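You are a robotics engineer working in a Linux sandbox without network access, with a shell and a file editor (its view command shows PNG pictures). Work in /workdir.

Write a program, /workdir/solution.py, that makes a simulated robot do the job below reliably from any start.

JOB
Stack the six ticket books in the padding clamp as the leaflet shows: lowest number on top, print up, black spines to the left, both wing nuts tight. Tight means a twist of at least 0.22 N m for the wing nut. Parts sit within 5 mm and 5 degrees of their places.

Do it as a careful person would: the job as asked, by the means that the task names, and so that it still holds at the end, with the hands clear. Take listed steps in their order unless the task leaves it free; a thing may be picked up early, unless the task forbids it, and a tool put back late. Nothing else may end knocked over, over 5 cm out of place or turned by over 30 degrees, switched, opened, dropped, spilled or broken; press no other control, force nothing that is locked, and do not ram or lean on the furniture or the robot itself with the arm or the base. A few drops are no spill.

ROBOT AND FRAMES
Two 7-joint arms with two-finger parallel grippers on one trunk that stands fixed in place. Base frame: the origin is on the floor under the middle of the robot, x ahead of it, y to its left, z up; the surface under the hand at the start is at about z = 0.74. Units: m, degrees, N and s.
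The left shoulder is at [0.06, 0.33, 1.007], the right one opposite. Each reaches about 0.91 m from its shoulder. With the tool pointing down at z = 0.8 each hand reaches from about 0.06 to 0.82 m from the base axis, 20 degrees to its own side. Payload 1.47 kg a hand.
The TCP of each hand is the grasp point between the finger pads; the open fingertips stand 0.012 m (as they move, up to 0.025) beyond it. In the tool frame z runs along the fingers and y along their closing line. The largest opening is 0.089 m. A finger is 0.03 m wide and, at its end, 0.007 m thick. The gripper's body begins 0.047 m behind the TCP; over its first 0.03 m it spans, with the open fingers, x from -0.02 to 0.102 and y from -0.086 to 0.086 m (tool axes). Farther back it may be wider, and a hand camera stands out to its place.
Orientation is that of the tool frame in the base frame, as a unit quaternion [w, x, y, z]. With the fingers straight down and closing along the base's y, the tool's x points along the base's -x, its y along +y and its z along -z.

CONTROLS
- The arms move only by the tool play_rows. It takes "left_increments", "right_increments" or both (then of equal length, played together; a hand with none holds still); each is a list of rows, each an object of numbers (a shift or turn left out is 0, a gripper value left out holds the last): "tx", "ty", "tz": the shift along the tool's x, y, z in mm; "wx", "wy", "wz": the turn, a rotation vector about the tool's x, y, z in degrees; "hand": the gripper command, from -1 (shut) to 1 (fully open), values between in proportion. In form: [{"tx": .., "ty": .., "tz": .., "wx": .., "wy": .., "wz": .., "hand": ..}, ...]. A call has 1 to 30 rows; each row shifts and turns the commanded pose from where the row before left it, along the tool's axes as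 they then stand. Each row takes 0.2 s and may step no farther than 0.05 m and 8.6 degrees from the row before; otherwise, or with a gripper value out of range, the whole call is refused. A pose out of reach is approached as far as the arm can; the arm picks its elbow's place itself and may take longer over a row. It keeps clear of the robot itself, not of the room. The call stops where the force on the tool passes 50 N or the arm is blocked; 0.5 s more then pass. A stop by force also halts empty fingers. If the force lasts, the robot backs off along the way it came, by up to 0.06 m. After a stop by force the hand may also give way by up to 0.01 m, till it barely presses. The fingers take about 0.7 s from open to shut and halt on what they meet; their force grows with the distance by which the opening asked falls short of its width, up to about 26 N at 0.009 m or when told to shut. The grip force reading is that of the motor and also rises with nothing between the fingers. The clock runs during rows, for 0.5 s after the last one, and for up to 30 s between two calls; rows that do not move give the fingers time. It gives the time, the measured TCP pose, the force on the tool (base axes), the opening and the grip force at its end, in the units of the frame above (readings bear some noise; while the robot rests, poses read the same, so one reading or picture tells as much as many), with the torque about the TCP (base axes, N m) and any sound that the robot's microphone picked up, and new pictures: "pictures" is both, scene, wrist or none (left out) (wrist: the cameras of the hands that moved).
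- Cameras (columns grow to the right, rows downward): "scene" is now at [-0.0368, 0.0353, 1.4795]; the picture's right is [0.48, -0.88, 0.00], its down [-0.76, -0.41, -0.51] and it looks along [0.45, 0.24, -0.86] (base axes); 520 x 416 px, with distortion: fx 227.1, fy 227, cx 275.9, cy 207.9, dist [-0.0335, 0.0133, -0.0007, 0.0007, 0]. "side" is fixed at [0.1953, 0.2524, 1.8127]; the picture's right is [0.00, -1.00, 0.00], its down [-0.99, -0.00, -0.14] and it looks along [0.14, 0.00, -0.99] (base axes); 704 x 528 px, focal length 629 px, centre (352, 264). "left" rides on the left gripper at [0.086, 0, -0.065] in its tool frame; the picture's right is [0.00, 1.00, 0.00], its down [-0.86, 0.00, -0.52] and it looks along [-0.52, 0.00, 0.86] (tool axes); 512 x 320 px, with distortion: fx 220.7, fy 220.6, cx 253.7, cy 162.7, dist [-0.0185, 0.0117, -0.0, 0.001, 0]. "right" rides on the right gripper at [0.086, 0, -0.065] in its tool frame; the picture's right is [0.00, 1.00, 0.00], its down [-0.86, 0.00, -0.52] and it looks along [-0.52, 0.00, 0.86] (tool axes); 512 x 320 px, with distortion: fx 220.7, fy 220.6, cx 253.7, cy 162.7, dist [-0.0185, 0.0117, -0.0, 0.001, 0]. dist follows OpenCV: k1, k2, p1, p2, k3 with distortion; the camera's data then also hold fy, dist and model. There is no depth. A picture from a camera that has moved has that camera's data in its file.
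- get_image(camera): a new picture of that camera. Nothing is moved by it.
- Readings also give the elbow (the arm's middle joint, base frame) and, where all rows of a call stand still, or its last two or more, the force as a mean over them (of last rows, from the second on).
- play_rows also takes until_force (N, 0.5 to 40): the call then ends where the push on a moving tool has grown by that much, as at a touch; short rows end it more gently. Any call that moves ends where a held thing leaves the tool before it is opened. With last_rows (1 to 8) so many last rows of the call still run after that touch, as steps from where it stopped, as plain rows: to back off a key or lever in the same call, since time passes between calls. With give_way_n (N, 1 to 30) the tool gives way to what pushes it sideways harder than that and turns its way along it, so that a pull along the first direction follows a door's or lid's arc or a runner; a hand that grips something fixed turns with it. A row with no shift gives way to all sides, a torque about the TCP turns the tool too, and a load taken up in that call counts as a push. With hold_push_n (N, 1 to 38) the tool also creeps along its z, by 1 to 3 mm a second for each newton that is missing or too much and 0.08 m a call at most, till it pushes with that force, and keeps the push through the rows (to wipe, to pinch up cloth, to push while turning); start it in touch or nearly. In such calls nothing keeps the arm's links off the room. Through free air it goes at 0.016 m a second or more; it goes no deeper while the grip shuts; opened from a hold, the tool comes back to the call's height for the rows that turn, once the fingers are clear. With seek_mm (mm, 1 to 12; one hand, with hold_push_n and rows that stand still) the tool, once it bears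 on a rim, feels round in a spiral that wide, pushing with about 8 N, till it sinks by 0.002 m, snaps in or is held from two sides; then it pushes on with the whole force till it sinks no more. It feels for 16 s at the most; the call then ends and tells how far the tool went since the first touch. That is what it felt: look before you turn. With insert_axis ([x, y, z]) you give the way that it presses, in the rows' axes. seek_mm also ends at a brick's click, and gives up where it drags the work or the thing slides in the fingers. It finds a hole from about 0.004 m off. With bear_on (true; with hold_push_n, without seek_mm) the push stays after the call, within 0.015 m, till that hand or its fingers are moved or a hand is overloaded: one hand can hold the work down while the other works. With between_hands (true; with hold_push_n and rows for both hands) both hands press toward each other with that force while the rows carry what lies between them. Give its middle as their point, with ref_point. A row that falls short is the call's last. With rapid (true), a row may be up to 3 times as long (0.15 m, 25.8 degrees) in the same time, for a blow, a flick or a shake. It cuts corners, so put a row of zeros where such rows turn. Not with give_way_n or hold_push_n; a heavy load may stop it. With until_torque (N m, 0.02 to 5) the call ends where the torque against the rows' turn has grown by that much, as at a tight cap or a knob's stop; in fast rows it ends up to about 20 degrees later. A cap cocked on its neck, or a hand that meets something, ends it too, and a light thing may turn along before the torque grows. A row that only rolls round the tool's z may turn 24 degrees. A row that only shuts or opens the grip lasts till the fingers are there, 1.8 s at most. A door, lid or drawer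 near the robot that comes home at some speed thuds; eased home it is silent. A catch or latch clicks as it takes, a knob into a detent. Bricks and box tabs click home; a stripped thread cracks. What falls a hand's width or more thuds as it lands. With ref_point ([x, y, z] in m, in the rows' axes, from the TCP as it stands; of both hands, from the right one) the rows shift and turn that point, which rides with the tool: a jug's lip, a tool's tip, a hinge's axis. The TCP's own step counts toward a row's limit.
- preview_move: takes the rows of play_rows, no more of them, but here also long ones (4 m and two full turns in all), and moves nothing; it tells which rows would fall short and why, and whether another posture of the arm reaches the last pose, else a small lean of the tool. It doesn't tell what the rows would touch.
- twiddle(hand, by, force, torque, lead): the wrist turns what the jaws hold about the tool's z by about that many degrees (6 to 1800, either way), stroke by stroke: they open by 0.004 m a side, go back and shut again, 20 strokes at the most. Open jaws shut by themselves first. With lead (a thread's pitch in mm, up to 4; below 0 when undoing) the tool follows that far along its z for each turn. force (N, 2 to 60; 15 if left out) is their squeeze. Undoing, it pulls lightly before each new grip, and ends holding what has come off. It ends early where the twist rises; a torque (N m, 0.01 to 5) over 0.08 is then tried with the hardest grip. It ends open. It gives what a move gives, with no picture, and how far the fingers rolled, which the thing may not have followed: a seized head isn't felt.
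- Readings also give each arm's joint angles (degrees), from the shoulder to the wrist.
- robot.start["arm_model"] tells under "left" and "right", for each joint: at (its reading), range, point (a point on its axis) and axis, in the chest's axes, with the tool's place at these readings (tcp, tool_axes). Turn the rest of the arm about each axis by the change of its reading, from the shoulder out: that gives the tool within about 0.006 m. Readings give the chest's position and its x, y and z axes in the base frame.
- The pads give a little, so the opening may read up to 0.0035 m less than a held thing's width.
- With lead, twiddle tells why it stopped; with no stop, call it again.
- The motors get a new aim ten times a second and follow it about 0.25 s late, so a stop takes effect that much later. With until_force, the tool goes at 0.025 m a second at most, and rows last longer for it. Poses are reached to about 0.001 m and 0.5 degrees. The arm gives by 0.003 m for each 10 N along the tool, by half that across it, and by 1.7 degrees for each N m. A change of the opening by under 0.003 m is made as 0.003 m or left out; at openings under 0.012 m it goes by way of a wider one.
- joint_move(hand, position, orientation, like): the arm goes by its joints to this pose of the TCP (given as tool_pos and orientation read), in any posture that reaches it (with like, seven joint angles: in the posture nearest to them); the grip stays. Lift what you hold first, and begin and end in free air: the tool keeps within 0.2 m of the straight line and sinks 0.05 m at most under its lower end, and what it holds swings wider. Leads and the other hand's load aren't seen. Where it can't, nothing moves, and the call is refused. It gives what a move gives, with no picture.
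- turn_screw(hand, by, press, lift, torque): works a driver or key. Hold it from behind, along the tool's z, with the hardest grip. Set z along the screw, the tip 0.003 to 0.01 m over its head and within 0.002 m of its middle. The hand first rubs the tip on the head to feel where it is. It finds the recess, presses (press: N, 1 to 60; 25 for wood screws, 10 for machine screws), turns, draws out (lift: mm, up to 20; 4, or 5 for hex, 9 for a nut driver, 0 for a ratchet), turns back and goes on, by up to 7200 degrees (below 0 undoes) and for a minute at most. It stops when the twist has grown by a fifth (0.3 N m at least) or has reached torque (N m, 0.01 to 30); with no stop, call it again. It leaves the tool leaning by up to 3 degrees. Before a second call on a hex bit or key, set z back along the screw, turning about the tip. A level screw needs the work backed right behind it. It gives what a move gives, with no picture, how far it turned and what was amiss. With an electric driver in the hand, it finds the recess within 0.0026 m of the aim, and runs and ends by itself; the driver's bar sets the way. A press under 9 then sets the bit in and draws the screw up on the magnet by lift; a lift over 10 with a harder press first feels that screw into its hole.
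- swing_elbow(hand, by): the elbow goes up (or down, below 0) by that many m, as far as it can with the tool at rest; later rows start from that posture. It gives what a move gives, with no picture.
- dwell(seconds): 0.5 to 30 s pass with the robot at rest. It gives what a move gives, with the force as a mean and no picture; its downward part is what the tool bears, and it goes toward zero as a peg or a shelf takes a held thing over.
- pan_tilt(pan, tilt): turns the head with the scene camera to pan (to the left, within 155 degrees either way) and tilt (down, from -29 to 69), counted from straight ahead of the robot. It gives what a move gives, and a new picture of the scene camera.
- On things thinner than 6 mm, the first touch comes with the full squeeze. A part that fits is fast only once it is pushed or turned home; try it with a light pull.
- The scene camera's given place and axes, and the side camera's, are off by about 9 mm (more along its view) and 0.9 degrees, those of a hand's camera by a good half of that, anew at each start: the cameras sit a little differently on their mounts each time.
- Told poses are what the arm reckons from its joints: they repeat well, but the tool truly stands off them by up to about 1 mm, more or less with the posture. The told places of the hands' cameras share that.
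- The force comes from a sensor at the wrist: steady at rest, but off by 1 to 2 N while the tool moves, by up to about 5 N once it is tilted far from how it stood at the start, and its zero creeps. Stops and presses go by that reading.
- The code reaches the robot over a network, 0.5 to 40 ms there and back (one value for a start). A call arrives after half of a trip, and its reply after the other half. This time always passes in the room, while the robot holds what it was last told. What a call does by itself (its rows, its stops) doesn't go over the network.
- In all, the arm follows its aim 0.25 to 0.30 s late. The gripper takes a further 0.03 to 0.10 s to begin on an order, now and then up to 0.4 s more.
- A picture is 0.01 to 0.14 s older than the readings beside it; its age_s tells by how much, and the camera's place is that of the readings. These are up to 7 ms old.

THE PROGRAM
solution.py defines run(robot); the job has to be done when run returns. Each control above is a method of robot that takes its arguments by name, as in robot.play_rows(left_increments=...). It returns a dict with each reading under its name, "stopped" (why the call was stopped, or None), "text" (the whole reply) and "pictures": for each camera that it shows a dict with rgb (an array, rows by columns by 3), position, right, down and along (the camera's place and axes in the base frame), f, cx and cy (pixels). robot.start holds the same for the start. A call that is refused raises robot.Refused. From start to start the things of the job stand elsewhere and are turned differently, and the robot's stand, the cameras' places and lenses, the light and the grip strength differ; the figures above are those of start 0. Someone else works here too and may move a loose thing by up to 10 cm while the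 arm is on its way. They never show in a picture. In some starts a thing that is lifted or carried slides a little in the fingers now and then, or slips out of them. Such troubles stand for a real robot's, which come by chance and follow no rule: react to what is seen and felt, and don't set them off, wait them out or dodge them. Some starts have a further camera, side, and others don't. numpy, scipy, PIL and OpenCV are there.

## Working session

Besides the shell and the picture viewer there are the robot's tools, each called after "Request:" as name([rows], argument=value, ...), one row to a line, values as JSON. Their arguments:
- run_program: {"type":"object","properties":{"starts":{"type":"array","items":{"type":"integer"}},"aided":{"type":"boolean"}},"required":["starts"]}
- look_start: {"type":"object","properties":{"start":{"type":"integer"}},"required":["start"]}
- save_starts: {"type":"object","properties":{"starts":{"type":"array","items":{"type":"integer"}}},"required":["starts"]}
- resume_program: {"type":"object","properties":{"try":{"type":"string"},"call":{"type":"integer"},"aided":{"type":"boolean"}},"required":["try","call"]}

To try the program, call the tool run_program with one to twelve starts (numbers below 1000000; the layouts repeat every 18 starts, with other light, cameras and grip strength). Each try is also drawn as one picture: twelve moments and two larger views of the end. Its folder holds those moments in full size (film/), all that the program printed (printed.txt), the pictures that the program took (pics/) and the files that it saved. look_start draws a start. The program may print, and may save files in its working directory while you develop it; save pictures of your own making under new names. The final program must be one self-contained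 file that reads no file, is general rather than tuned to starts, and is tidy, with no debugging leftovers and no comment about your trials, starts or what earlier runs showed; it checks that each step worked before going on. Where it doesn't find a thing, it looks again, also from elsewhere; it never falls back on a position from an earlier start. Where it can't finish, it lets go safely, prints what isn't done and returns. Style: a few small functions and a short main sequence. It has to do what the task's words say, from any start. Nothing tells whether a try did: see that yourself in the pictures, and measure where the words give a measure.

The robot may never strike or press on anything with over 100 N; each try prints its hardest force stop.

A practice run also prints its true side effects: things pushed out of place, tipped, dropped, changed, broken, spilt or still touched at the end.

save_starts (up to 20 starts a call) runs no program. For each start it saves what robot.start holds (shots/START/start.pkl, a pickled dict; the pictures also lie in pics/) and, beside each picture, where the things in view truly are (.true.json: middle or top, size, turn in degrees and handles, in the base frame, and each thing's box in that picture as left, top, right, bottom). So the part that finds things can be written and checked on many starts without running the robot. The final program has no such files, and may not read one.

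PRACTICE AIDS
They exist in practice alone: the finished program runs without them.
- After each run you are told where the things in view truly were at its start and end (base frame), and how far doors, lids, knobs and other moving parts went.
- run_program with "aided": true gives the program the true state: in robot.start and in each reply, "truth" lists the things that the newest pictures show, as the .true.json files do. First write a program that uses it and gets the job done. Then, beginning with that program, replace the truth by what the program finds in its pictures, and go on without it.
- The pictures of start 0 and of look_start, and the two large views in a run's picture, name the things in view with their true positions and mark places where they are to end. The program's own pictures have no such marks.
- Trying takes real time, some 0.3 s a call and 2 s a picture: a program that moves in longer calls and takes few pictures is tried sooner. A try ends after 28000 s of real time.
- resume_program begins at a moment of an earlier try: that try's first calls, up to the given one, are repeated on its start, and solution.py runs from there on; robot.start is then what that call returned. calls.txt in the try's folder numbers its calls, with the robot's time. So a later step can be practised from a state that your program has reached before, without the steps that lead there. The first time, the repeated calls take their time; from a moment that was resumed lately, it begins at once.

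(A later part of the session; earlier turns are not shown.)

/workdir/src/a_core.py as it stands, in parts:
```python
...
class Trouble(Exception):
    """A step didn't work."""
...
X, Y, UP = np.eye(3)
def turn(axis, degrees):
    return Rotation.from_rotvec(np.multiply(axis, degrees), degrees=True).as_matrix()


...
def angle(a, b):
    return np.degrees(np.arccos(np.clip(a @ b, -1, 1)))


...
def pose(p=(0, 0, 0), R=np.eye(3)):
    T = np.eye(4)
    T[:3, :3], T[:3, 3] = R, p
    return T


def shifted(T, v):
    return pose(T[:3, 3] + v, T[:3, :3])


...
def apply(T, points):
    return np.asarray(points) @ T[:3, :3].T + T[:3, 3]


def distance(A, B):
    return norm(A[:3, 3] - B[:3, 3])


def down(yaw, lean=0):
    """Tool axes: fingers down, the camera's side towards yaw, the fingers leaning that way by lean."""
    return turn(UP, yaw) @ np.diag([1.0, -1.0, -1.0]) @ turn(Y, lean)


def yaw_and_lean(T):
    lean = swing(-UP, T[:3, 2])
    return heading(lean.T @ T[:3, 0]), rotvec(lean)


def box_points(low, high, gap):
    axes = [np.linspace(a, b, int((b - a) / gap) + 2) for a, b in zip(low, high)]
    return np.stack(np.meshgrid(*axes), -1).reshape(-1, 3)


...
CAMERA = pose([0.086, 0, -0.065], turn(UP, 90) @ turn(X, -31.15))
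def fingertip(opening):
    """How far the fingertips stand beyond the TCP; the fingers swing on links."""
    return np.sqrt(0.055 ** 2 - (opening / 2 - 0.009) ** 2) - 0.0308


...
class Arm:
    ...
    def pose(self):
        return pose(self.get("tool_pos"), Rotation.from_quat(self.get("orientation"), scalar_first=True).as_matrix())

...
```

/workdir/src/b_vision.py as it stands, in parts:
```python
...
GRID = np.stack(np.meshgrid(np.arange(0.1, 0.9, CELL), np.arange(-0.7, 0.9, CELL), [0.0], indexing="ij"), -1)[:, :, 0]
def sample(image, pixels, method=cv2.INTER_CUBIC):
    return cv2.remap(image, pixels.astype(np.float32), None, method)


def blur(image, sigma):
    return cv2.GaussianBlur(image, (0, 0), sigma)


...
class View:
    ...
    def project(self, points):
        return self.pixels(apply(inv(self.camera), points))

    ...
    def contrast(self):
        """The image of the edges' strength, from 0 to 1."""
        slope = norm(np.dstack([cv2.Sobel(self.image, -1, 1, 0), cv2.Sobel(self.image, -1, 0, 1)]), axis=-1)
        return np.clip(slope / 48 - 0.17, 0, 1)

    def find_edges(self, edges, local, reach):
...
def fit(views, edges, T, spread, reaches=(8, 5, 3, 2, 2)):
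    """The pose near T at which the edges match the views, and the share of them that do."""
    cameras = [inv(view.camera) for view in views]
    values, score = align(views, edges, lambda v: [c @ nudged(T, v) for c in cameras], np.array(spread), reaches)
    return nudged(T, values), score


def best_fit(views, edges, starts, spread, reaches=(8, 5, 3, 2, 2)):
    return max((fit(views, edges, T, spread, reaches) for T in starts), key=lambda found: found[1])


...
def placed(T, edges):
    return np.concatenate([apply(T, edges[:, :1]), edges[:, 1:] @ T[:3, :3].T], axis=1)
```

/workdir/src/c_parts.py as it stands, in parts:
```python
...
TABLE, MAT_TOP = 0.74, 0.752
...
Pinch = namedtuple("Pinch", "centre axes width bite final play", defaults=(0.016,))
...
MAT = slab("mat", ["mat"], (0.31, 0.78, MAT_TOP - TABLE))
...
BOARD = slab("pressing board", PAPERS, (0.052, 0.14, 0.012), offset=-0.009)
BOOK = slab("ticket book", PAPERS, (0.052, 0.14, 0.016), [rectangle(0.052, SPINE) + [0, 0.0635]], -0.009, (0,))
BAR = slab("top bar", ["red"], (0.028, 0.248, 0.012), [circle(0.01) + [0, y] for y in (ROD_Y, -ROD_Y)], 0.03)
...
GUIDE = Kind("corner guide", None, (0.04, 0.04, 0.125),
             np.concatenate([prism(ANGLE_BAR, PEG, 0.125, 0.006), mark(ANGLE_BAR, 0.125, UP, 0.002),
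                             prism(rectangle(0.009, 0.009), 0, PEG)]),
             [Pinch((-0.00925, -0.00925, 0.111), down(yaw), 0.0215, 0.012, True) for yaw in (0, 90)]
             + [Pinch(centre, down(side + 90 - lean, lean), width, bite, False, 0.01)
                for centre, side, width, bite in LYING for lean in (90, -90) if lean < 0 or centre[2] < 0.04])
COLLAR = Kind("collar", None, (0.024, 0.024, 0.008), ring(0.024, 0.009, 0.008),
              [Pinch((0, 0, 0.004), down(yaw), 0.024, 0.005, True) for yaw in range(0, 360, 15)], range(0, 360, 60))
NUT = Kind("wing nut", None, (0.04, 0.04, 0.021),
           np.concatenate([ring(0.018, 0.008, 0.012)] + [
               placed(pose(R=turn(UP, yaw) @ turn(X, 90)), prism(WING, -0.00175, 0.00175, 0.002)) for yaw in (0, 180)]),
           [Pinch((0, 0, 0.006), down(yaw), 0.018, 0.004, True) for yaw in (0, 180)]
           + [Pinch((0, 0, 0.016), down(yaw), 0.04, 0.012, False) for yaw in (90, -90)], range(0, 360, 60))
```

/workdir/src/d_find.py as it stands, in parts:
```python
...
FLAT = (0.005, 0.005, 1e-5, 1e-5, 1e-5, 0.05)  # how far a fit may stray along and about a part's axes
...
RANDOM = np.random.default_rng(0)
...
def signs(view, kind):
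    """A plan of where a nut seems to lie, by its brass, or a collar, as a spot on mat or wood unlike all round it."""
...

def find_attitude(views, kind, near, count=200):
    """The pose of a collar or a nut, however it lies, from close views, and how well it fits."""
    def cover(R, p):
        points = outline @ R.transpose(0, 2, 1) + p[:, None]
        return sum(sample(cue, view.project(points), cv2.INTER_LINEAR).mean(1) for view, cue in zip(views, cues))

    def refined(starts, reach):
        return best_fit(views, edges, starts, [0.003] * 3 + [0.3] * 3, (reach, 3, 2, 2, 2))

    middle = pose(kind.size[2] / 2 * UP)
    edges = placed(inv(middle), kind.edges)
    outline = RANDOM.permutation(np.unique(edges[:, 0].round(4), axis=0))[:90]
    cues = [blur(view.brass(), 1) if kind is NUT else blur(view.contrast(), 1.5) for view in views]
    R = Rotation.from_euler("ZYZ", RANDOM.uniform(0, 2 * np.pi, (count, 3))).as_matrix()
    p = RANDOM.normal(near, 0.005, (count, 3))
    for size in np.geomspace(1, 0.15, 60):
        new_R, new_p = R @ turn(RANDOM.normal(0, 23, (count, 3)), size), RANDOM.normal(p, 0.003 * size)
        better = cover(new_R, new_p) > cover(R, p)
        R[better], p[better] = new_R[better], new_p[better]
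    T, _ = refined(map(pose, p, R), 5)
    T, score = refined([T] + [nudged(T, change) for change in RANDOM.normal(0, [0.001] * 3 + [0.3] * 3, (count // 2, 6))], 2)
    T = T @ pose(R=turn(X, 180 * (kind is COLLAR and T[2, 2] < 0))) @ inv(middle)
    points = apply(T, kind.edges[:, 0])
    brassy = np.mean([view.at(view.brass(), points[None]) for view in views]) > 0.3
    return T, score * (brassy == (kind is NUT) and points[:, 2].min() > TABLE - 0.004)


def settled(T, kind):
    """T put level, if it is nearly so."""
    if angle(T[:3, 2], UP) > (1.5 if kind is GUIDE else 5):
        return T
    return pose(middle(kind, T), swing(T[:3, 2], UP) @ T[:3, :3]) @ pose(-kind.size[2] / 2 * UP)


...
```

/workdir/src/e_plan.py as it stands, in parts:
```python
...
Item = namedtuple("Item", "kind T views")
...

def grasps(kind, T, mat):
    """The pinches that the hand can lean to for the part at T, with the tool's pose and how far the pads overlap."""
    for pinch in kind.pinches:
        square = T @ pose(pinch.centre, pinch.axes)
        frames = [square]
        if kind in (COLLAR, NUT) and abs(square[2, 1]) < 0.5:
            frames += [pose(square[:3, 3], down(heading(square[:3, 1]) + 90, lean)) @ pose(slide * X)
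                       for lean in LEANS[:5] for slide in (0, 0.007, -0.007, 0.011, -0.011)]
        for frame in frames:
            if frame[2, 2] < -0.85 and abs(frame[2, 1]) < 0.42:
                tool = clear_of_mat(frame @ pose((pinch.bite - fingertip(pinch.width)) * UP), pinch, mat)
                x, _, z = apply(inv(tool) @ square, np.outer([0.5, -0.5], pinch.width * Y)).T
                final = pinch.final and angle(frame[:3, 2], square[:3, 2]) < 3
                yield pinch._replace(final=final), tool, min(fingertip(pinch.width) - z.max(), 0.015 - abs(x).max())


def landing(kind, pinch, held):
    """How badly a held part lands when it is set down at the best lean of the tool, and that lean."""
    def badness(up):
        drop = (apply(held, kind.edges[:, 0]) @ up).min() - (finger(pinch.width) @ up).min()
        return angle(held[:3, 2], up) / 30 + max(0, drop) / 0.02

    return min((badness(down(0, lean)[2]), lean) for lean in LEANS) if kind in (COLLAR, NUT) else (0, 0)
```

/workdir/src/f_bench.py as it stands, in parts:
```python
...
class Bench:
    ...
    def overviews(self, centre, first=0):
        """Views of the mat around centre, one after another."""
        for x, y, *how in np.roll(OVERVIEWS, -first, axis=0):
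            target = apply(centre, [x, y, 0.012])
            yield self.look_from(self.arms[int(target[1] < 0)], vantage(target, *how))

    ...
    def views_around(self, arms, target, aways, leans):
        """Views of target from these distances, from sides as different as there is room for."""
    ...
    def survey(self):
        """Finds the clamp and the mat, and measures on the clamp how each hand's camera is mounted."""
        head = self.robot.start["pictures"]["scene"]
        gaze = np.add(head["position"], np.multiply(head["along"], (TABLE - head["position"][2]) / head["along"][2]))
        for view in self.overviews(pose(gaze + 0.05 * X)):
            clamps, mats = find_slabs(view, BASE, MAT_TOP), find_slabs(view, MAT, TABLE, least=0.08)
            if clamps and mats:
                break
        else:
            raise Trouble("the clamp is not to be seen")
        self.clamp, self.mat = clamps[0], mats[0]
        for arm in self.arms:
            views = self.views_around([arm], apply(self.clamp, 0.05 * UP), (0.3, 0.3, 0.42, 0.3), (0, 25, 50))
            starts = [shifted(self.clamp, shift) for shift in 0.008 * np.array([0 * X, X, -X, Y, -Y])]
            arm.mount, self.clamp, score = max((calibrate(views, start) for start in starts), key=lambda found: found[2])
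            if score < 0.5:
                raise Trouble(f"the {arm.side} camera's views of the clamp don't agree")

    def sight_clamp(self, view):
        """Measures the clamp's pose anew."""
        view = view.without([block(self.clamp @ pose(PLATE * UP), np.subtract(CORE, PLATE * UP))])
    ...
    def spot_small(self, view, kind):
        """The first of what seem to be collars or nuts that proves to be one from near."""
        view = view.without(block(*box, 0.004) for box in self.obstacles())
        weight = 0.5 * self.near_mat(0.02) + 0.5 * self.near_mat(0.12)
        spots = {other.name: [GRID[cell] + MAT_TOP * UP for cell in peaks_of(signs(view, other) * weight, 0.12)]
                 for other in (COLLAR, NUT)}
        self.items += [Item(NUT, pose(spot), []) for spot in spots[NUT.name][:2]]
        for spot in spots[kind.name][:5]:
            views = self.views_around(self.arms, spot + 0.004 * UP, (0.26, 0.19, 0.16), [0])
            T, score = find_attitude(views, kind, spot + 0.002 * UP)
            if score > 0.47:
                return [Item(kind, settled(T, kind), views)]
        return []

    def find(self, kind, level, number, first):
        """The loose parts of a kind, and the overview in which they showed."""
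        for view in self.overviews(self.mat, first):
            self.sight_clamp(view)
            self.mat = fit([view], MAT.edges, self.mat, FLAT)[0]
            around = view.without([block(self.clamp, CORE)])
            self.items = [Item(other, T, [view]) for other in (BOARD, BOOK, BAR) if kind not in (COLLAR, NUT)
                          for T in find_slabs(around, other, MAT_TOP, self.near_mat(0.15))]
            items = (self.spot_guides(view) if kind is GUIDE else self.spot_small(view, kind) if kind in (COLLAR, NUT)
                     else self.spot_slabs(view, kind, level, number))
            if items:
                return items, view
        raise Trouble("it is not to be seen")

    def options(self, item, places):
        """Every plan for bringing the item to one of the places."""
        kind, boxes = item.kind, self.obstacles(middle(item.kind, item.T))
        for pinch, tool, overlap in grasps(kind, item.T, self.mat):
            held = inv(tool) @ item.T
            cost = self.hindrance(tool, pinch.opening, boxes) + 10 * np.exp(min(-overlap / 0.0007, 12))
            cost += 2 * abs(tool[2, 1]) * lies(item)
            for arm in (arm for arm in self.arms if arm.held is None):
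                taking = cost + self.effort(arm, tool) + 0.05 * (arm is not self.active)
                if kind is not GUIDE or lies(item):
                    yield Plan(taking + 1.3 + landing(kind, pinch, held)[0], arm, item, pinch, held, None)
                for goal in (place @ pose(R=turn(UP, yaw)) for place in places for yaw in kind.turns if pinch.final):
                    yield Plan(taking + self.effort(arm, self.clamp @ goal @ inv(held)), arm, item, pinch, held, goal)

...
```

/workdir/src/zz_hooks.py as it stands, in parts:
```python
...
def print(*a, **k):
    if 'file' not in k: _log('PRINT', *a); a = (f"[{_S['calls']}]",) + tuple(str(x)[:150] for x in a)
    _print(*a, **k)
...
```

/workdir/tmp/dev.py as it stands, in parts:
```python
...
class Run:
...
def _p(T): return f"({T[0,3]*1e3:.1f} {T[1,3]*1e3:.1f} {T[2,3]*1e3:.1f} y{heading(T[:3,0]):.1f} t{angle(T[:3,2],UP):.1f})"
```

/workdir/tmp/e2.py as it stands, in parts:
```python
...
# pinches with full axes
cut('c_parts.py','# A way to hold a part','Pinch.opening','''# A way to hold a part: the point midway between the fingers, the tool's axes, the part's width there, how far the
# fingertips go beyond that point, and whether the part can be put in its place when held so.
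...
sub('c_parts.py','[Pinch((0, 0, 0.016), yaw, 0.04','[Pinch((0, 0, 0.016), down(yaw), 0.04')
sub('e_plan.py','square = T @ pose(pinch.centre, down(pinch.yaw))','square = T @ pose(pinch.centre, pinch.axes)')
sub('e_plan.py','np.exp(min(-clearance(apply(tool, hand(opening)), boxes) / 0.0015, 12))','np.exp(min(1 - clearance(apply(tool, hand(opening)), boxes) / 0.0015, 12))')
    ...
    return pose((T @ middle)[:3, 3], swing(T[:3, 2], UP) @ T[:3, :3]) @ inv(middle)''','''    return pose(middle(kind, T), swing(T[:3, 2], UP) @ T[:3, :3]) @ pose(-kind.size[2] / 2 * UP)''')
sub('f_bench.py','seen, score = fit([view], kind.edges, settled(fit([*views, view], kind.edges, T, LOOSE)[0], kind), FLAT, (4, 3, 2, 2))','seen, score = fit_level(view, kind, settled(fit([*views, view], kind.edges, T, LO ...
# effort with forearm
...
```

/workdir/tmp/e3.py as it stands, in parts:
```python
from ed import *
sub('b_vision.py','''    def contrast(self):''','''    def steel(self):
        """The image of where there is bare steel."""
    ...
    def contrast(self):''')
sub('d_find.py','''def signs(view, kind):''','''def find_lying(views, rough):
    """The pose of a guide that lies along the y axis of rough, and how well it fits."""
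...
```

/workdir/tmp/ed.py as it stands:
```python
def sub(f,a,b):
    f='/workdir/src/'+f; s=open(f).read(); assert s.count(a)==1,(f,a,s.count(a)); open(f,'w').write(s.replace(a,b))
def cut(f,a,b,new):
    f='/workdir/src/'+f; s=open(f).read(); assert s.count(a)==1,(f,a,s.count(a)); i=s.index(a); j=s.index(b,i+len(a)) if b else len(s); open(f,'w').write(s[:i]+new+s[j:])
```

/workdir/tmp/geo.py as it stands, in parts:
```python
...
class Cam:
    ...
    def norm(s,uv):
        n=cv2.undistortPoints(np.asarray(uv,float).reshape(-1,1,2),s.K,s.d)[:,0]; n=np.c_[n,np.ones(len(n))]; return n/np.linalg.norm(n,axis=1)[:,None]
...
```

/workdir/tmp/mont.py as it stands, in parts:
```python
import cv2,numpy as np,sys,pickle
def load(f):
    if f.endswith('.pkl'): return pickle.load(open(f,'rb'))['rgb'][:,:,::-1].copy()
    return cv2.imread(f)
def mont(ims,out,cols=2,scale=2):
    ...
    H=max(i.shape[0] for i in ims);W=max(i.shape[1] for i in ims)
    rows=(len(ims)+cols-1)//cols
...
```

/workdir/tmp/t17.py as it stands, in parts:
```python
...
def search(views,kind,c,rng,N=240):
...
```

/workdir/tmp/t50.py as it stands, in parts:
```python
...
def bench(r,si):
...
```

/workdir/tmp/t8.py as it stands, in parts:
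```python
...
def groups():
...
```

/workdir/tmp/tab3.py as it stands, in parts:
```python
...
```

```bash
cd /workdir && cat > tmp/t53.py <<'E'
from dev import *
from dev import _p
import os,re
def triples(pats):
  for d in sorted(sum([glob.glob('runs/'+p) for p in pats],[])):
    r=Run(d[5:]); ns=[]
    for l in open(d+'/log.txt'):
        m=re.search(r'view (\d+) views_around/spot_small',l)
        if m: ns.append(int(m[1]))
        m=re.search(r'attitude (collar|wing nut) \((\S+) (\S+) (\S+) y\S+ t(\S+)\) (\S+)',l)
        if m:
            views=[r[n] for n in ns[-3:]]; spot=apply(views[0].tool@CAMERA,[0,-.026,.26])-.004*UP
            yield d[5:],ns[-3:],views,COLLAR if m[1]=='collar' else NUT,spot,np.array(list(map(float,m.groups()[1:])))
def closer(views,kind,spot):
    plan=sum(signs(view,kind) for view in views)*(norm(GRID[...,:2]-spot[:2],axis=-1)<0.025)
    return GRID[np.unravel_index(plan.argmax(),plan.shape)]+MAT_TOP*UP, plan.max()
if __name__=='__main__':
  for name,ns,views,kind,spot,old in triples(['032*']):
    t=time.time(); near,val=closer(views,kind,spot)
    print(name,ns[0],kind.name[:4],'old',old,'spot',(spot[:2]*1e3-old[:2]).round(),'near',(near[:2]*1e3-old[:2]).round(),f'{val:.2f} {time.time()-t:.1f}s')
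E
python tmp/t53.py | cut -c10-130
```

```text
36 76 coll old [511.1  602.9  751.5    1.3    0.85] spot [2. 5.] near [-0. -1.] 6.74 0.5s
36 84 coll old [252.9   92.   747.7   43.8    0.87] spot [ 0. 11.] near [-3.  0.] 2.14 0.5s
36 89 coll old [523.   368.3  751.8    0.5    0.81] spot [ 3. -1.] near [-3. -0.] 5.92 0.5s
36 97 wing old [413.2  614.8  751.6    0.7    0.77] spot [1. 7.] near [-1. -1.] 1.50 0.0s
36 105 wing old [ 473.3  -129.6   752.2     0.7     0.73] spot [  3. -10.] near [-1.  3.] 1.42 0.0s
37 76 coll old [507.6  479.1  751.5    1.5    0.85] spot [3. 4.] near [ 0. -0.] 7.95 0.5s
37 84 coll old [ 555.5  -181.1   752.5     0.9     0.82] spot [ 1. -9.] near [1. 0.] 5.13 0.5s
37 92 wing old [ 455.5 -224.9  752.1    0.6    0.7] spot [ 1. -8.] near [-1.  2.] 1.48 0.0s
37 100 wing old [372.2  500.1  751.3    0.6    0.74] spot [1. 5.] near [-2. -0.] 1.66 0.0s
38 80 coll old [266.8  235.3  752.9    0.2    0.89] spot [-2.  4.] near [-2.  1.] 4.73 0.5s
38 88 coll old [ 572.3 -178.8  745.6   38.1    0.8] spot [ 5. 14.] near [5. 1.] 1.44 0.5s
38 93 coll old [440.5  -74.6  752.9    0.7    0.88] spot [ 4. -5.] near [-1.  2.] 6.49 0.5s
38 101 wing old [351.9  498.1  753.     0.2    0.72] spot [-1.  8.] near [ 0. -1.] 1.69 0.0s
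38 109 wing old [ 322.8  -240.9   753.1     1.2     0.74] spot [ 4. -9.] near [-1.  3.] 1.38 0.0s
39 77 coll old [306.9  581.4  749.4   49.5    0.84] spot [-0. -0.] near [0. 3.] 2.25 0.5s
39 82 coll old [343.2  414.1  751.9    0.4    0.89] spot [-0.  2.] near [-0. -1.] 6.84 0.5s
39 90 coll old [ 461.3 -153.3  759.1   74.4    0. ] spot [ 5. 12.] near [14. -7.] 0.70 0.5s
39 93 coll old [ 507.5  -203.    748.5    43.5     0.82] spot [5. 1.] near [16. -2.] 1.55 0.5s
39 98 coll old [ 507.7  -217.9   740.1     0.6     0.83] spot [0. 3.] near [0. 1.] 5.60 0.5s
39 103 coll old [353.3    1.1  752.1    0.8    0.91] spot [-1. -4.] near [-1.  1.] 6.34 0.5s
39 111 wing old [461.3 588.7 749.6  92.5   0.6] spot [-3.  5.] near [2. 7.] 1.99 0.0s
39 116 wing old [545.   349.   752.2    1.2    0.74] spot [2. 3.] near [-1.  1.] 1.65 0.0s
39 124 wing old [ 464.2  -155.7   752.1     0.9     0.75] spot [ 1. -7.] near [-1.  2.] 1.70 0.0s
44 80 coll old [ 521.9  -133.1   751.6     0.5     0.85] spot [ 1. -7.] near [-2.  0.] 5.48 0.5s
44 88 coll old [266.7  600.8  752.1    1.5    0.79] spot [-3.  9.] near [-2. -2.] 5.31 0.5s
44 96 wing old [351.2  597.6  752.2    0.6    0.69] spot [-1.  7.] near [1. 1.] 1.64 0.0s
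44 104 wing old [ 462.6 -128.3  751.7    0.4    0.7] spot [ 1. -6.] near [0. 1.] 1.37 0.0s
45 76 coll old [346.7  582.7  749.2   49.6    0.81] spot [-2.  4.] near [-19.   1.] 2.98 0.5s
45 81 coll old [ 579.9  -165.1   751.9     0.1     0.84] spot [ 1. -4.] near [-3. -1.] 6.01 0.5s
45 89 coll old [572.   317.7  751.8    0.4    0.85] spot [2. 3.] near [-1. -1.] 5.91 0.5s
45 97 wing old [ 406.   -197.6   751.6     1.6     0.68] spot [-2. -7.] near [0. 2.] 1.69 0.0s
45 105 wing old [432.7  566.2  752.     1.1    0.76] spot [3. 9.] near [ 0. -0.] 1.43 0.0s
46 84 coll old [595.9  586.   746.2   41.6    0.85] spot [-5. -1.] near [-1.  4.] 2.57 0.5s
46 88 coll old [595.9  587.4  746.5   37.6    0.74] spot [-3. -3.] near [-1.  3.] 2.33 0.5s
46 92 coll old [596.2 586.9 747.3  42.6   0.8] spot [-4. -2.] near [-1.  3.] 2.24 0.5s
46 97 coll old [566.4  365.2  751.2    1.2    0.85] spot [ 4. -3.] near [-1. -0.] 6.65 0.5s
46 105 coll old [669.3  -58.6  764.2   61.3    0.54] spot [6. 7.] near [4. 4.] 2.48 0.5s
46 110 coll old [674.3 -65.5 737.9  17.2   0. ] spot [-0. 14.] near [-1. 11.] 2.37 0.5s
46 113 coll old [ 464.8 -199.6  751.3   70.4    0. ] spot [17. -6.] near [19. -5.] 2.00 0.5s
46 116 coll old [ 726.  -312.7  734.1   88.2    0. ] spot [-21.  -5.] near [-17. -18.] 0.65 0.5s
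46 119 coll old [478.9 592.9 742.1  82.7   0. ] spot [-31. -12.] near [-28.  -9.] 0.75 0.5s
46 122 coll old [ 692.8  -269.8   763.5    76.6     0.44] spot [ 4. 14.] near [-11.   5.] 0.40 0.5s
46 126 coll old [670.   -59.3  761.8   69.5    0.55] spot [ 9. 14.] near [3. 4.] 2.32 0.5s
46 131 coll old [313.3 589.  731.3  74.8   0. ] spot [ 2. 22.] near [-6. 13.] 0.45 0.5s
46 134 coll old [450.3 588.4 745.2  79.3   0. ] spot [ 2. -7.] near [-2. -1.] 0.85 0.5s
46 137 coll old [537.6 588.2 744.9  78.5   0. ] spot [-0. -4.] near [ 6. -1.] 0.73 0.5s
46 140 coll old [673.7  536.1  751.9   68.1    0.55] spot [10.  8.] near [-4. 21.] 0.72 0.5s
46 145 coll old [313.6 618.1 728.8  74.2   0. ] spot [  2. -14.] near [ -7. -22.] 0.40 0.5s
46 148 coll old [671.2 522.6 744.9  68.3   0. ] spot [11. 20.] near [-1. 40.] 0.64 0.5s
46 151 coll old [546.  589.  744.7  78.6   0. ] spot [-10.  -5.] near [-35.  -2.] 0.72 0.5s
46 154 coll old [440.9  589.8  750.6   80.2    0.53] spot [  9. -13.] near [ 7. -3.] 0.68 0.5s
46 159 coll old [ 461.8 -214.5  741.4   82.3    0. ] spot [10. 19.] near [19. 16.] 1.44 0.5s
46 162 coll old [ 713.4 -255.3  730.4   70.4    0. ] spot [-17.   4.] near [-4.  8.] 0.37 0.5s
46 165 coll old [ 407.9 -202.5  742.    72.     0. ] spot [-1. -5.] near [-20.  -2.] 1.34 0.5s
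46 168 coll old [672.   -69.   746.9   40.3    0.87] spot [7. 1.] near [ 1. 14.] 1.86 0.5s
46 173 coll old [538.2    3.4  751.     1.2    0.87] spot [-1.  2.] near [-0. -1.] 6.75 0.5s
46 181 wing old [467.9  588.4  748.4   89.1    0.59] spot [1. 4.] near [4. 8.] 1.97 0.0s
46 186 wing old [471.2  590.9  747.9   88.8    0.61] spot [3. 0.] near [10.  2.] 1.81 0.0s
46 190 wing old [471.3  590.9  748.5   89.2    0.63] spot [5. 2.] near [10.  2.] 1.74 0.0s
46 194 wing old [471.   590.   747.3   89.1    0.64] spot [5. 5.] near [10.  3.] 1.78 0.0s
46 198 wing old [ 463.1  -209.2   742.7    22.3     0.71] spot [ 0. -2.] near [-0. -2.] 1.70 0.0s
46 203 wing old [538.5    3.2  751.5    0.2    0.73] spot [2. 3.] near [-0. -1.] 1.51 0.0s
46 211 wing old [471.   589.9  746.8   89.6    0.64] spot [2. 3.] near [10.  3.] 1.77 0.0s
46 215 wing old [470.9  590.   747.5   89.8    0.64] spot [4. 2.] near [10.  3.] 1.76 0.0s
46 219 wing old [471.   590.4  746.6   88.1    0.63] spot [6. 2.] near [10.  3.] 1.77 0.0s
46 223 wing old [471.   590.2  747.5   89.2    0.63] spot [7. 3.] near [10.  3.] 1.76 0.0s
46 230 wing old [471.3  590.6  748.2   89.4    0.64] spot [3. 3.] near [10.  2.] 1.79 0.0s
46 237 wing old [471.2  590.7  747.9   89.1    0.63] spot [2. 6.] near [10.  2.] 1.81 0.0s
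46 243 wing old [471.3  590.8  748.1   89.6    0.65] spot [5. 3.] near [10.  2.] 1.80 0.0s
46 249 wing old [470.8  590.1  746.7   89.8    0.63] spot [4. 2.] near [10.  3.] 1.76 0.0s
47 78 coll old [ 376.6  -129.8   753.9     0.3     0.89] spot [-4. -9.] near [-1. -0.] 5.08 0.5s
47 86 coll old [440.2  641.5  753.5   75.3    0.59] spot [-1. -3.] near [-1. -3.] 3.10 0.5s
47 91 coll old [440.4  643.2  753.7   89.8    0.69] spot [1. 3.] near [2. 1.] 3.11 0.5s
47 96 coll old [594.1  394.9  753.4    0.9    0.89] spot [1. 2.] near [-2.  0.] 7.58 0.5s
47 104 wing old [ 419.   -158.2   751.2    90.2     0.65] spot [ -1. -10.] near [-1. -8.] 1.83 0.0s
47 109 wing old [406.   570.   753.6    2.1    0.72] spot [-3.  8.] near [ 0. -1.] 1.63 0.0s
47 117 wing old [ 419.5 -154.6  749.3   41.3    0.7] spot [  2. -12.] near [ 2. -5.] 1.65 0.0s
47 122 wing old [427.3   -4.6  754.     0.3    0.77] spot [-10.  -5.] near [-0.  4.] 1.39 0.0s
48 76 coll old [270.   182.9  751.3    0.2    0.92] spot [-2. -4.] near [-2. -1.] 5.35 0.5s
48 84 coll old [553.5  648.   751.2    0.6    0.91] spot [5. 5.] near [-0. -1.] 6.02 0.5s
48 92 wing old [351.6  634.   751.5    0.5    0.76] spot [-0.  4.] near [0. 1.] 1.37 0.0s
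48 100 wing old [315.3  -82.   751.4    0.6    0.73] spot [-4. -6.] near [1. 3.] 1.72 0.0s
49 81 coll old [329.6  -71.2  751.9    0.5    0.93] spot [-4. -4.] near [-2.  1.] 4.25 0.5s
49 89 coll old [614.2  636.2  751.8    0.7    0.88] spot [3. 1.] near [-1. -1.] 4.72 0.5s
49 97 wing old [413.   658.7  751.8    0.9    0.74] spot [2. 6.] near [-1.  0.] 1.65 0.0s
49 105 wing old [424.   -78.   751.9    0.6    0.71] spot [-2. -7.] near [0. 2.] 1.28 0.0s
52 124 coll old [ 286.   -120.4   751.4     1.5     0.86] spot [-0. -5.] near [ 0. -1.] 5.81 0.5s
52 132 coll old [431.5  599.   751.     1.2    0.87] spot [-1.  2.] near [-1.  0.] 6.58 0.4s
52 140 wing old [388.5  588.1  751.2    1.7    0.69] spot [3. 8.] near [-0.  2.] 1.67 0.0s
52 148 wing old [ 446.8  -103.3   751.      0.7     0.75] spot [ 4. -5.] near [-2.  3.] 1.36 0.0s
53 81 coll old [ 450.9  -293.7   750.9     1.4     0.88] spot [-1. -7.] near [ 0. -1.] 5.49 0.5s
53 89 coll old [497.2  474.1  752.7    0.5    0.84] spot [-1.  6.] near [-1. -1.] 4.72 0.5s
53 97 wing old [365.5  490.6  751.6   96.7    0.55] spot [6. 5.] near [5. 6.] 1.95 0.0s
53 102 wing old [ 384.  -312.4  753.4  126.4    0.6] spot [ 0. -3.] near [ 1. -7.] 1.83 0.0s
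53 107 wing old [ 433.7  -143.7   767.3   127.4     0.63] spot [3. 1.] near [-1.  8.] 1.82 0.0s
53 112 wing old [543.7  245.4  752.9    1.     0.71] spot [3. 3.] near [ 0. -0.] 1.65 0.0s
53 120 wing old [349.9  -98.3  761.8   90.2    0.64] spot [-1.  4.] near [-1.  7.] 1.77 0.0s
53 125 wing old [544.2  -13.   752.9    0.7    0.69] spot [4. 1.] near [-0.  3.] 1.67 0.0s
```

```bash
cd /workdir && cat > tmp/t54.py <<'E'
from t53 import *
from dev import _p
import dev
def attitude(views, kind, near, count=200, sig=(.005,.005,.005), cue=None, steps=60, big=1, reach0=5):
    def cover(R, p):
        points = outline @ R.transpose(0, 2, 1) + p[:, None]
        return sum(sample(cue, view.project(points), cv2.INTER_LINEAR).mean(1) for view, cue in zip(views, cues))
    def refined(starts, reach):
        return best_fit(views, edges, starts, [0.003] * 3 + [0.3] * 3, (reach, 3, 2, 2, 2))
    middle = pose(kind.size[2] / 2 * UP)
    edges = placed(inv(middle), kind.edges)
    outline = RANDOM.permutation(np.unique(edges[:, 0].round(4), axis=0))[:90]
    cues = [cue(view) if cue else blur(view.contrast(), 1.5) for view in views]
    R = Rotation.from_euler("ZYZ", RANDOM.uniform(0, 2 * np.pi, (count, 3))).as_matrix()
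    p = RANDOM.normal(near, sig, (count, 3))
    for size in np.geomspace(big, 0.15, steps):
        new_R, new_p = R @ turn(RANDOM.normal(0, 23, (count, 3)), size), RANDOM.normal(p, 0.003 * size)
        better = cover(new_R, new_p) > cover(R, p)
        R[better], p[better] = new_R[better], new_p[better]
    F=[fit(views, edges, T, [0.003] * 3 + [0.3] * 3, (reach0, 3, 2, 2, 2)) for T in map(pose,p,R)]
    return F
def corner(view):
    gx,gy=cv2.Sobel(view.image,-1,1,0),cv2.Sobel(view.image,-1,0,1)
    n=np.sqrt((gx**2+gy**2).sum(-1,keepdims=True))+1e-6; w=view.contrast()[...,None]/n; gx,gy=gx*w,gy*w
    a,b,c=[blur((u*v).sum(-1),5) for u,v in ((gx,gx),(gy,gy),(gx,gy))]
    iso=1-np.sqrt((a-b)**2+4*c*c)/(a+b+1e-3)
    return blur(view.contrast()*np.minimum(iso*2,1),1.5)
if __name__=='__main__':
  want={'36':[84],'38':[88],'39':[77,93],'45':[76],'46':[84,88,105,110,126,168],'47':[86,91]}
  for name,ns,views,kind,spot,old in triples(['032_start'+k for k in want]):
    if ns[0] not in want[name[-2:]]: continue
    out=[]
    for kw in (dict(),dict(sig=(.009,.009,.004)),dict(sig=(.009,.009,.004),cue=corner)):
        t=time.time(); F=attitude(views,kind,spot+.002*UP,**kw); T,s=max(F,key=lambda f:f[1])
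        out.append(f'{s:.2f} n{sum(f[1]>.9*s and distance(f[0],T)<.002 for f in F):3d} ({T[0,3]*1e3:.0f} {T[1,3]*1e3:.0f} {T[2,3]*1e3:.0f})')
    print(name[-2:],ns[0],' | '.join(out),f'{time.time()-t:.1f}s',flush=True)
E
python tmp/t54.py
```

```text
36 84 0.86 n  4 (250 92 751) | 0.87 n  6 (250 92 751) | 0.86 n  4 (250 92 751) 2.1s
38 88 0.79 n 13 (575 -179 749) | 0.79 n 12 (575 -179 749) | 0.79 n 16 (575 -179 749) 2.1s
39 77 0.83 n 15 (305 584 752) | 0.84 n 13 (305 584 752) | 0.84 n 16 (305 584 752) 2.1s
39 93 0.82 n 21 (507 -206 751) | 0.82 n 13 (507 -206 751) | 0.82 n 24 (507 -206 751) 2.1s
45 76 0.79 n  6 (347 586 752) | 0.80 n  4 (347 586 752) | 0.79 n  8 (347 586 752) 2.1s
46 84 0.85 n 17 (596 589 749) | 0.85 n 13 (596 589 749) | 0.85 n 18 (596 589 749) 2.2s
46 88 0.74 n 26 (596 590 750) | 0.74 n 21 (596 590 750) | 0.74 n 24 (596 590 750) 2.1s
46 105 0.60 n  1 (659 -45 770) | 0.87 n  3 (675 -69 750) | 0.87 n  6 (675 -69 750) 2.1s
46 110 0.88 n  1 (675 -69 750) | 0.88 n  3 (675 -69 750) | 0.88 n  5 (675 -69 750) 2.2s
46 126 0.52 n  1 (664 -47 756) | 0.55 n  2 (664 -53 755) | 0.87 n  1 (674 -69 749) 2.1s
46 168 0.87 n 27 (675 -69 750) | 0.87 n 19 (675 -69 750) | 0.86 n 22 (675 -69 750) 2.1s
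47 86 0.60 n 99 (440 638 755) | 0.60 n 85 (440 638 753) | 0.70 n 10 (440 640 753) 2.2s
47 91 0.69 n 24 (442 647 754) | 0.69 n 26 (442 647 754) | 0.69 n 70 (442 647 754) 2.1s
```

```bash
cd /workdir && cp -r src tmp/src_v3 && cd tmp && cat > e1.py <<'E'
from ed import *
sub('b_vision.py','''        """The image of the edges' strength, from 0 to 1."""
        slope = norm(np.dstack([cv2.Sobel(self.image, -1, 1, 0), cv2.Sobel(self.image, -1, 0, 1)]), axis=-1)
        return np.clip(slope / 48 - 0.17, 0, 1)
''','''        """The image of the edges' strength, from 0 to 1; long straight edges count for little."""
        slope = norm(np.dstack([cv2.Sobel(self.image, -1, 1, 0), cv2.Sobel(self.image, -1, 0, 1)]), axis=-1)
        moments = cv2.cornerEigenValsAndVecs(np.ascontiguousarray(self.image[..., 1]), 17, 3)
        return np.clip(slope / 48 - 0.17, 0, 1) * np.minimum(5 * moments[..., 1] / (moments[..., 0] + 1e-6), 1)
''')
sub('d_find.py','p = RANDOM.normal(near, 0.005, (count, 3))','p = RANDOM.normal(near, [0.009, 0.009, 0.004], (count, 3))')
sub('d_find.py','def find_attitude(views, kind, near, count=200):','def find_attitude(views, kind, near, count=300):')
sub('d_find.py','(count // 2, 6))], 2)','(100, 6))], 2)')
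sub('c_parts.py','''           + [Pinch((0, 0, 0.016), down(yaw), 0.04, 0.012, False) for yaw in (90, -90)], range(0, 360, 60))''',
'''           + [Pinch((0, 0, 0.016), down(yaw), 0.04, 0.012, False) for yaw in (90, -90)]
           + [Pinch((0, side * 0.0065, 0.006), turn(X, -90 * side) @ down(yaw), 0.012, 0.003, False)
              for side in (1, -1) for yaw in (0, 180)], range(0, 360, 60))''')
sub('e_plan.py','''                x, _, z = apply(inv(tool) @ square, np.outer([0.5, -0.5], pinch.width * Y)).T
                final = pinch.final and angle(frame[:3, 2], square[:3, 2]) < 3
                yield pinch._replace(final=final), tool, min(fingertip(pinch.width) - z.max(), 0.015 - abs(x).max())
''','''                touches = apply(inv(tool) @ square, np.outer([0.5, -0.5], pinch.width * Y))
                points = apply(inv(tool) @ T, kind.edges[:, 0])
                if (abs(points[overlap(points, pinch) > 0, 1]) < pinch.width / 2 + 0.003).all():
                    final = pinch.final and angle(frame[:3, 2], square[:3, 2]) < 3
                    yield pinch._replace(final=final), tool, overlap(touches, pinch).min()
''')
sub('e_plan.py','''def grasps(kind, T, mat):''','''def overlap(points, pinch):
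    """How far each point, given in the tool's frame, lies within the outline of the pads."""
    return np.minimum(fingertip(pinch.width) - points[:, 2], 0.015 - abs(points[:, 0]))


def grasps(kind, T, mat):''')
sub('e_plan.py','''badness(down(0, lean)[2]), lean)''','''badness(down(0, lean)[2]) + abs(lean) / 1000, lean)''')
sub('f_bench.py','for pinch, tool, overlap in grasps','for pinch, tool, hold in grasps')
sub('f_bench.py','min(-overlap / 0.0007, 12)','min(-hold / 0.0007, 12)')
sub('f_bench.py','''                raise Trouble(f"the {arm.side} camera's views of the clamp don't agree")
''','''                raise Trouble(f"the {arm.side} camera's views of the clamp don't agree")
        starts = [shifted(self.mat, shift) for shift in box_points([-0.06, -0.06, 0], [0.06, 0.06, 0], 0.021)[::2]]
        self.mat = best_fit([next(self.overviews(self.mat))], MAT.edges, starts, FLAT, (10, 6, 3, 2, 2))[0]
''')
cut('f_bench.py','''        for spot in spots[kind.name][:5]:''','''    def find(self''','''        best, items = 0.47, []
        for spot in spots[kind.name][:5]:
            views = self.views_around(self.arms, spot + 0.004 * UP, (0.26, 0.19, 0.16), [0])
            T, score = find_attitude(views, kind, spot + 0.002 * UP)
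            if score > best:
                best, items = score, [Item(kind, settled(T, kind), views)]
            if best > (0.62 if kind is COLLAR else 0.5):
                break
        return items

''')
sub('f_bench.py','''        """The first of what seem to be collars or nuts that proves to be one from near."""''','''        """The best match, seen from near, among what seem to be collars or nuts."""''')
E
python e1.py && cd .. && cat > tmp/t55.py <<'E'
from t53 import *
from t50 import bench
from dev import _p
want={'36':[84],'38':[88],'39':[77,93,111],'45':[76],'46':[84,88,105,110,126,168,181,186,198,113,119,140,154],'47':[86,91,104,117],'53':[97,102,107,120]}
for name,ns,views,kind,spot,old in triples(['032_start'+k for k in want]):
    if ns[0] not in want[name[-2:]]: continue
    T,s=find_attitude(views,kind,spot+.002*UP); r=Run(name); B=bench(r,-1)
    print(name[-2:],ns[0],kind.name[:4],f'{s:.2f} old {old[-1]}',_p(T),end=' ')
    P=sorted(B.options(Item(kind,T,views),[]),key=lambda p:p.cost) if s>.47 else []
    seen=set()
    for p in P:
        if p.pinch.width in seen: continue
        seen.add(p.pinch.width); tool=T@inv(p.held)
        print(f'| w{p.pinch.width} {p.cost:.1f} lean {norm(yaw_and_lean(tool)[1]):.0f} ov {overlap(apply(p.held,p.pinch.centre)[None],p.pinch)[0]*1e3:.1f}',end='')
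    print(flush=True)
E
python tmp/t55.py; python tmp/t39.py | cut -c1-100
```

```text
36 84 coll 0.87 old 0.87 (252.9 92.0 747.7 y73.6 t43.8) | w0.024 3.6 lean 30 ov 2.1
38 88 coll 0.79 old 0.8 (572.3 -178.8 745.6 y-54.8 t37.8) | w0.024 5.7 lean 15 ov 1.3
39 77 coll 0.84 old 0.84 (306.9 581.4 749.3 y34.6 t49.2) | w0.024 1.6 lean 15 ov 4.0
39 93 coll 0.82 old 0.82 (507.4 -203.0 748.4 y104.6 t43.7) | w0.024 6.9 lean 15 ov 1.0
39 111 wing 0.60 old 0.6 (461.2 588.8 749.6 y177.7 t92.0) | w0.04 2.5 lean 0 ov 8.7| w0.012 4.6 lean 0 ov 3.0
45 76 coll 0.81 old 0.81 (346.7 582.7 749.2 y-131.6 t49.6) | w0.024 1.6 lean 15 ov 4.0
46 84 coll 0.85 old 0.85 (596.0 586.1 746.3 y-170.6 t41.6) | w0.024 1.6 lean 15 ov 4.0
46 88 coll 0.74 old 0.74 (595.9 587.4 746.5 y-108.9 t37.2) | w0.024 1.7 lean 30 ov 4.0
46 105 coll 0.88 old 0.54 (672.1 -69.0 746.7 y175.5 t40.3) | w0.024 2.5 lean 15 ov 4.0
46 110 coll 0.89 old 0.0 (672.2 -69.0 746.8 y-162.7 t39.9) | w0.024 2.5 lean 15 ov 4.0
46 113 coll 0.00 old 0.0 (472.2 -217.3 744.8 y73.3 t65.0) 
46 119 coll 0.00 old 0.0 (469.9 592.7 752.2 y130.6 t75.1) 
46 126 coll 0.87 old 0.55 (671.9 -69.2 746.4 y-129.8 t40.5) | w0.024 2.5 lean 15 ov 4.0
46 140 coll 0.50 old 0.55 (673.9 571.1 752.5 y-174.9 t68.6) | w0.024 2.2 lean 30 ov 4.0
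46 154 coll 0.00 old 0.53 (477.7 593.5 746.0 y-112.5 t87.2) 
46 168 coll 0.86 old 0.87 (672.0 -68.9 746.8 y-95.2 t40.3) | w0.024 2.8 lean 15 ov 3.4
46 181 wing 0.58 old 0.59 (468.0 588.3 748.3 y-16.2 t88.6) | w0.04 2.4 lean 0 ov 8.0| w0.012 4.6 lean 0 ov 2.4
46 186 wing 0.61 old 0.61 (471.2 590.7 747.8 y131.4 t89.0) | w0.012 4.9 lean 30 ov 2.1| w0.04 1627549.4 lean 30 ov -9.5
46 198 wing 0.71 old 0.71 (463.1 -209.2 742.8 y120.1 t22.5) | w0.04 1.4 lean 23 ov 4.9| w0.018 79.6 lean 23 ov -1.4
47 86 coll 0.71 old 0.59 (440.0 636.5 753.1 y-3.0 t89.9) | w0.024 1.9 lean 15 ov 4.0
47 91 coll 0.69 old 0.69 (440.4 643.2 753.8 y156.2 t89.9) | w0.024 1.8 lean 30 ov 2.9
47 104 wing 0.64 old 0.65 (419.0 -158.2 751.3 y-18.2 t90.1) | w0.04 2.5 lean 0 ov 4.0| w0.012 4.4 lean 30 ov 3.0
47 117 wing 0.69 old 0.7 (419.9 -154.4 749.6 y66.6 t42.9) | w0.018 2.2 lean 30 ov 4.0
53 97 wing 0.55 old 0.55 (365.7 490.5 751.9 y-10.3 t97.4) | w0.04 2.6 lean 30 ov 6.4| w0.012 4.5 lean 17 ov 3.0
53 102 wing 0.60 old 0.6 (384.0 -312.3 753.4 y-174.5 t126.4) | w0.04 3.7 lean 0 ov 3.6
53 107 wing 0.63 old 0.63 (433.7 -143.7 767.3 y-1.7 t127.2) | w0.04 4.6 lean 0 ov 5.3
53 120 wing 0.64 old 0.64 (349.8 -98.3 761.7 y2.4 t90.1) | w0.04 2.6 lean 0 ov 4.0| w0.012 4.4 lean 17 ov 3.0Traceback (most recent call last):
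  File "/workdir/tmp/t39.py", line 20, in <module>
    plans=sorted(B.options(Item(GUIDE,T,views),None),key=lambda p:p.cost)
  File "<string>", line 935, in options
TypeError: 'NoneType' object is not iterable
```

```bash
cd /workdir && cat > tmp/t56.py <<'E'
from dev import *
from dev import _p
mat=pose([.5,.2,.74])
for kind in (GUIDE,BOOK,BAR,BOARD,NUT,COLLAR):
    bad=[]
    for i,pinch in enumerate(kind.pinches):
        tool=pose(pinch.centre,pinch.axes)@pose((pinch.bite-fingertip(pinch.width))*UP)
        pts=apply(inv(tool),kind.edges[:,0]); y=abs(pts[overlap(pts,pinch)>0,1])
        if len(y)==0 or y.max()>pinch.width/2+.002: bad.append((i,pinch.width,pinch.centre,round(y.max()*2,4) if len(y) else None))
    print(kind.name,len(kind.pinches),bad)
E
python tmp/t56.py; for s in 52 49 44 53; do echo == $s; cat runs/032_start$s/printed.txt; done
```

```text
corner guide 38 []
ticket book 6 []
top bar 6 []
pressing board 6 []
wing nut 8 []
collar 24 []
== 52
[64] Trouble with the corner guide: it doesn't sit in its place.
[180] Trouble with the corner guide: it doesn't sit in its place.
[305] Trouble with the ticket book: the left arm was stopped: stopped in row 4 (left hand): the held thing left the tool; the commanded pose is now the meas
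[332] Trouble with the ticket book: it has slid in the fingers.
[818] The books are stacked in the clamp and both wing nuts are tight.
sim 1412s calls 820 views 160 real 1278s cpu 88s
== 49
[316] Trouble with the top bar: something is in the fingers' way.
[725] The books are stacked in the clamp and both wing nuts are tight.
sim 1187s calls 726 views 122 real 1200s cpu 60s
== 44
[144] Trouble with the ticket book: something is in the fingers' way.
[615] The books are stacked in the clamp and both wing nuts are tight.
sim 1059s calls 616 views 114 real 1031s cpu 61s
== 53
[115] Trouble with the pressing board: something is in the fingers' way.
[831] The books are stacked in the clamp and both wing nuts are tight.
sim 1474s calls 833 views 143 real 1310s cpu 88s
```

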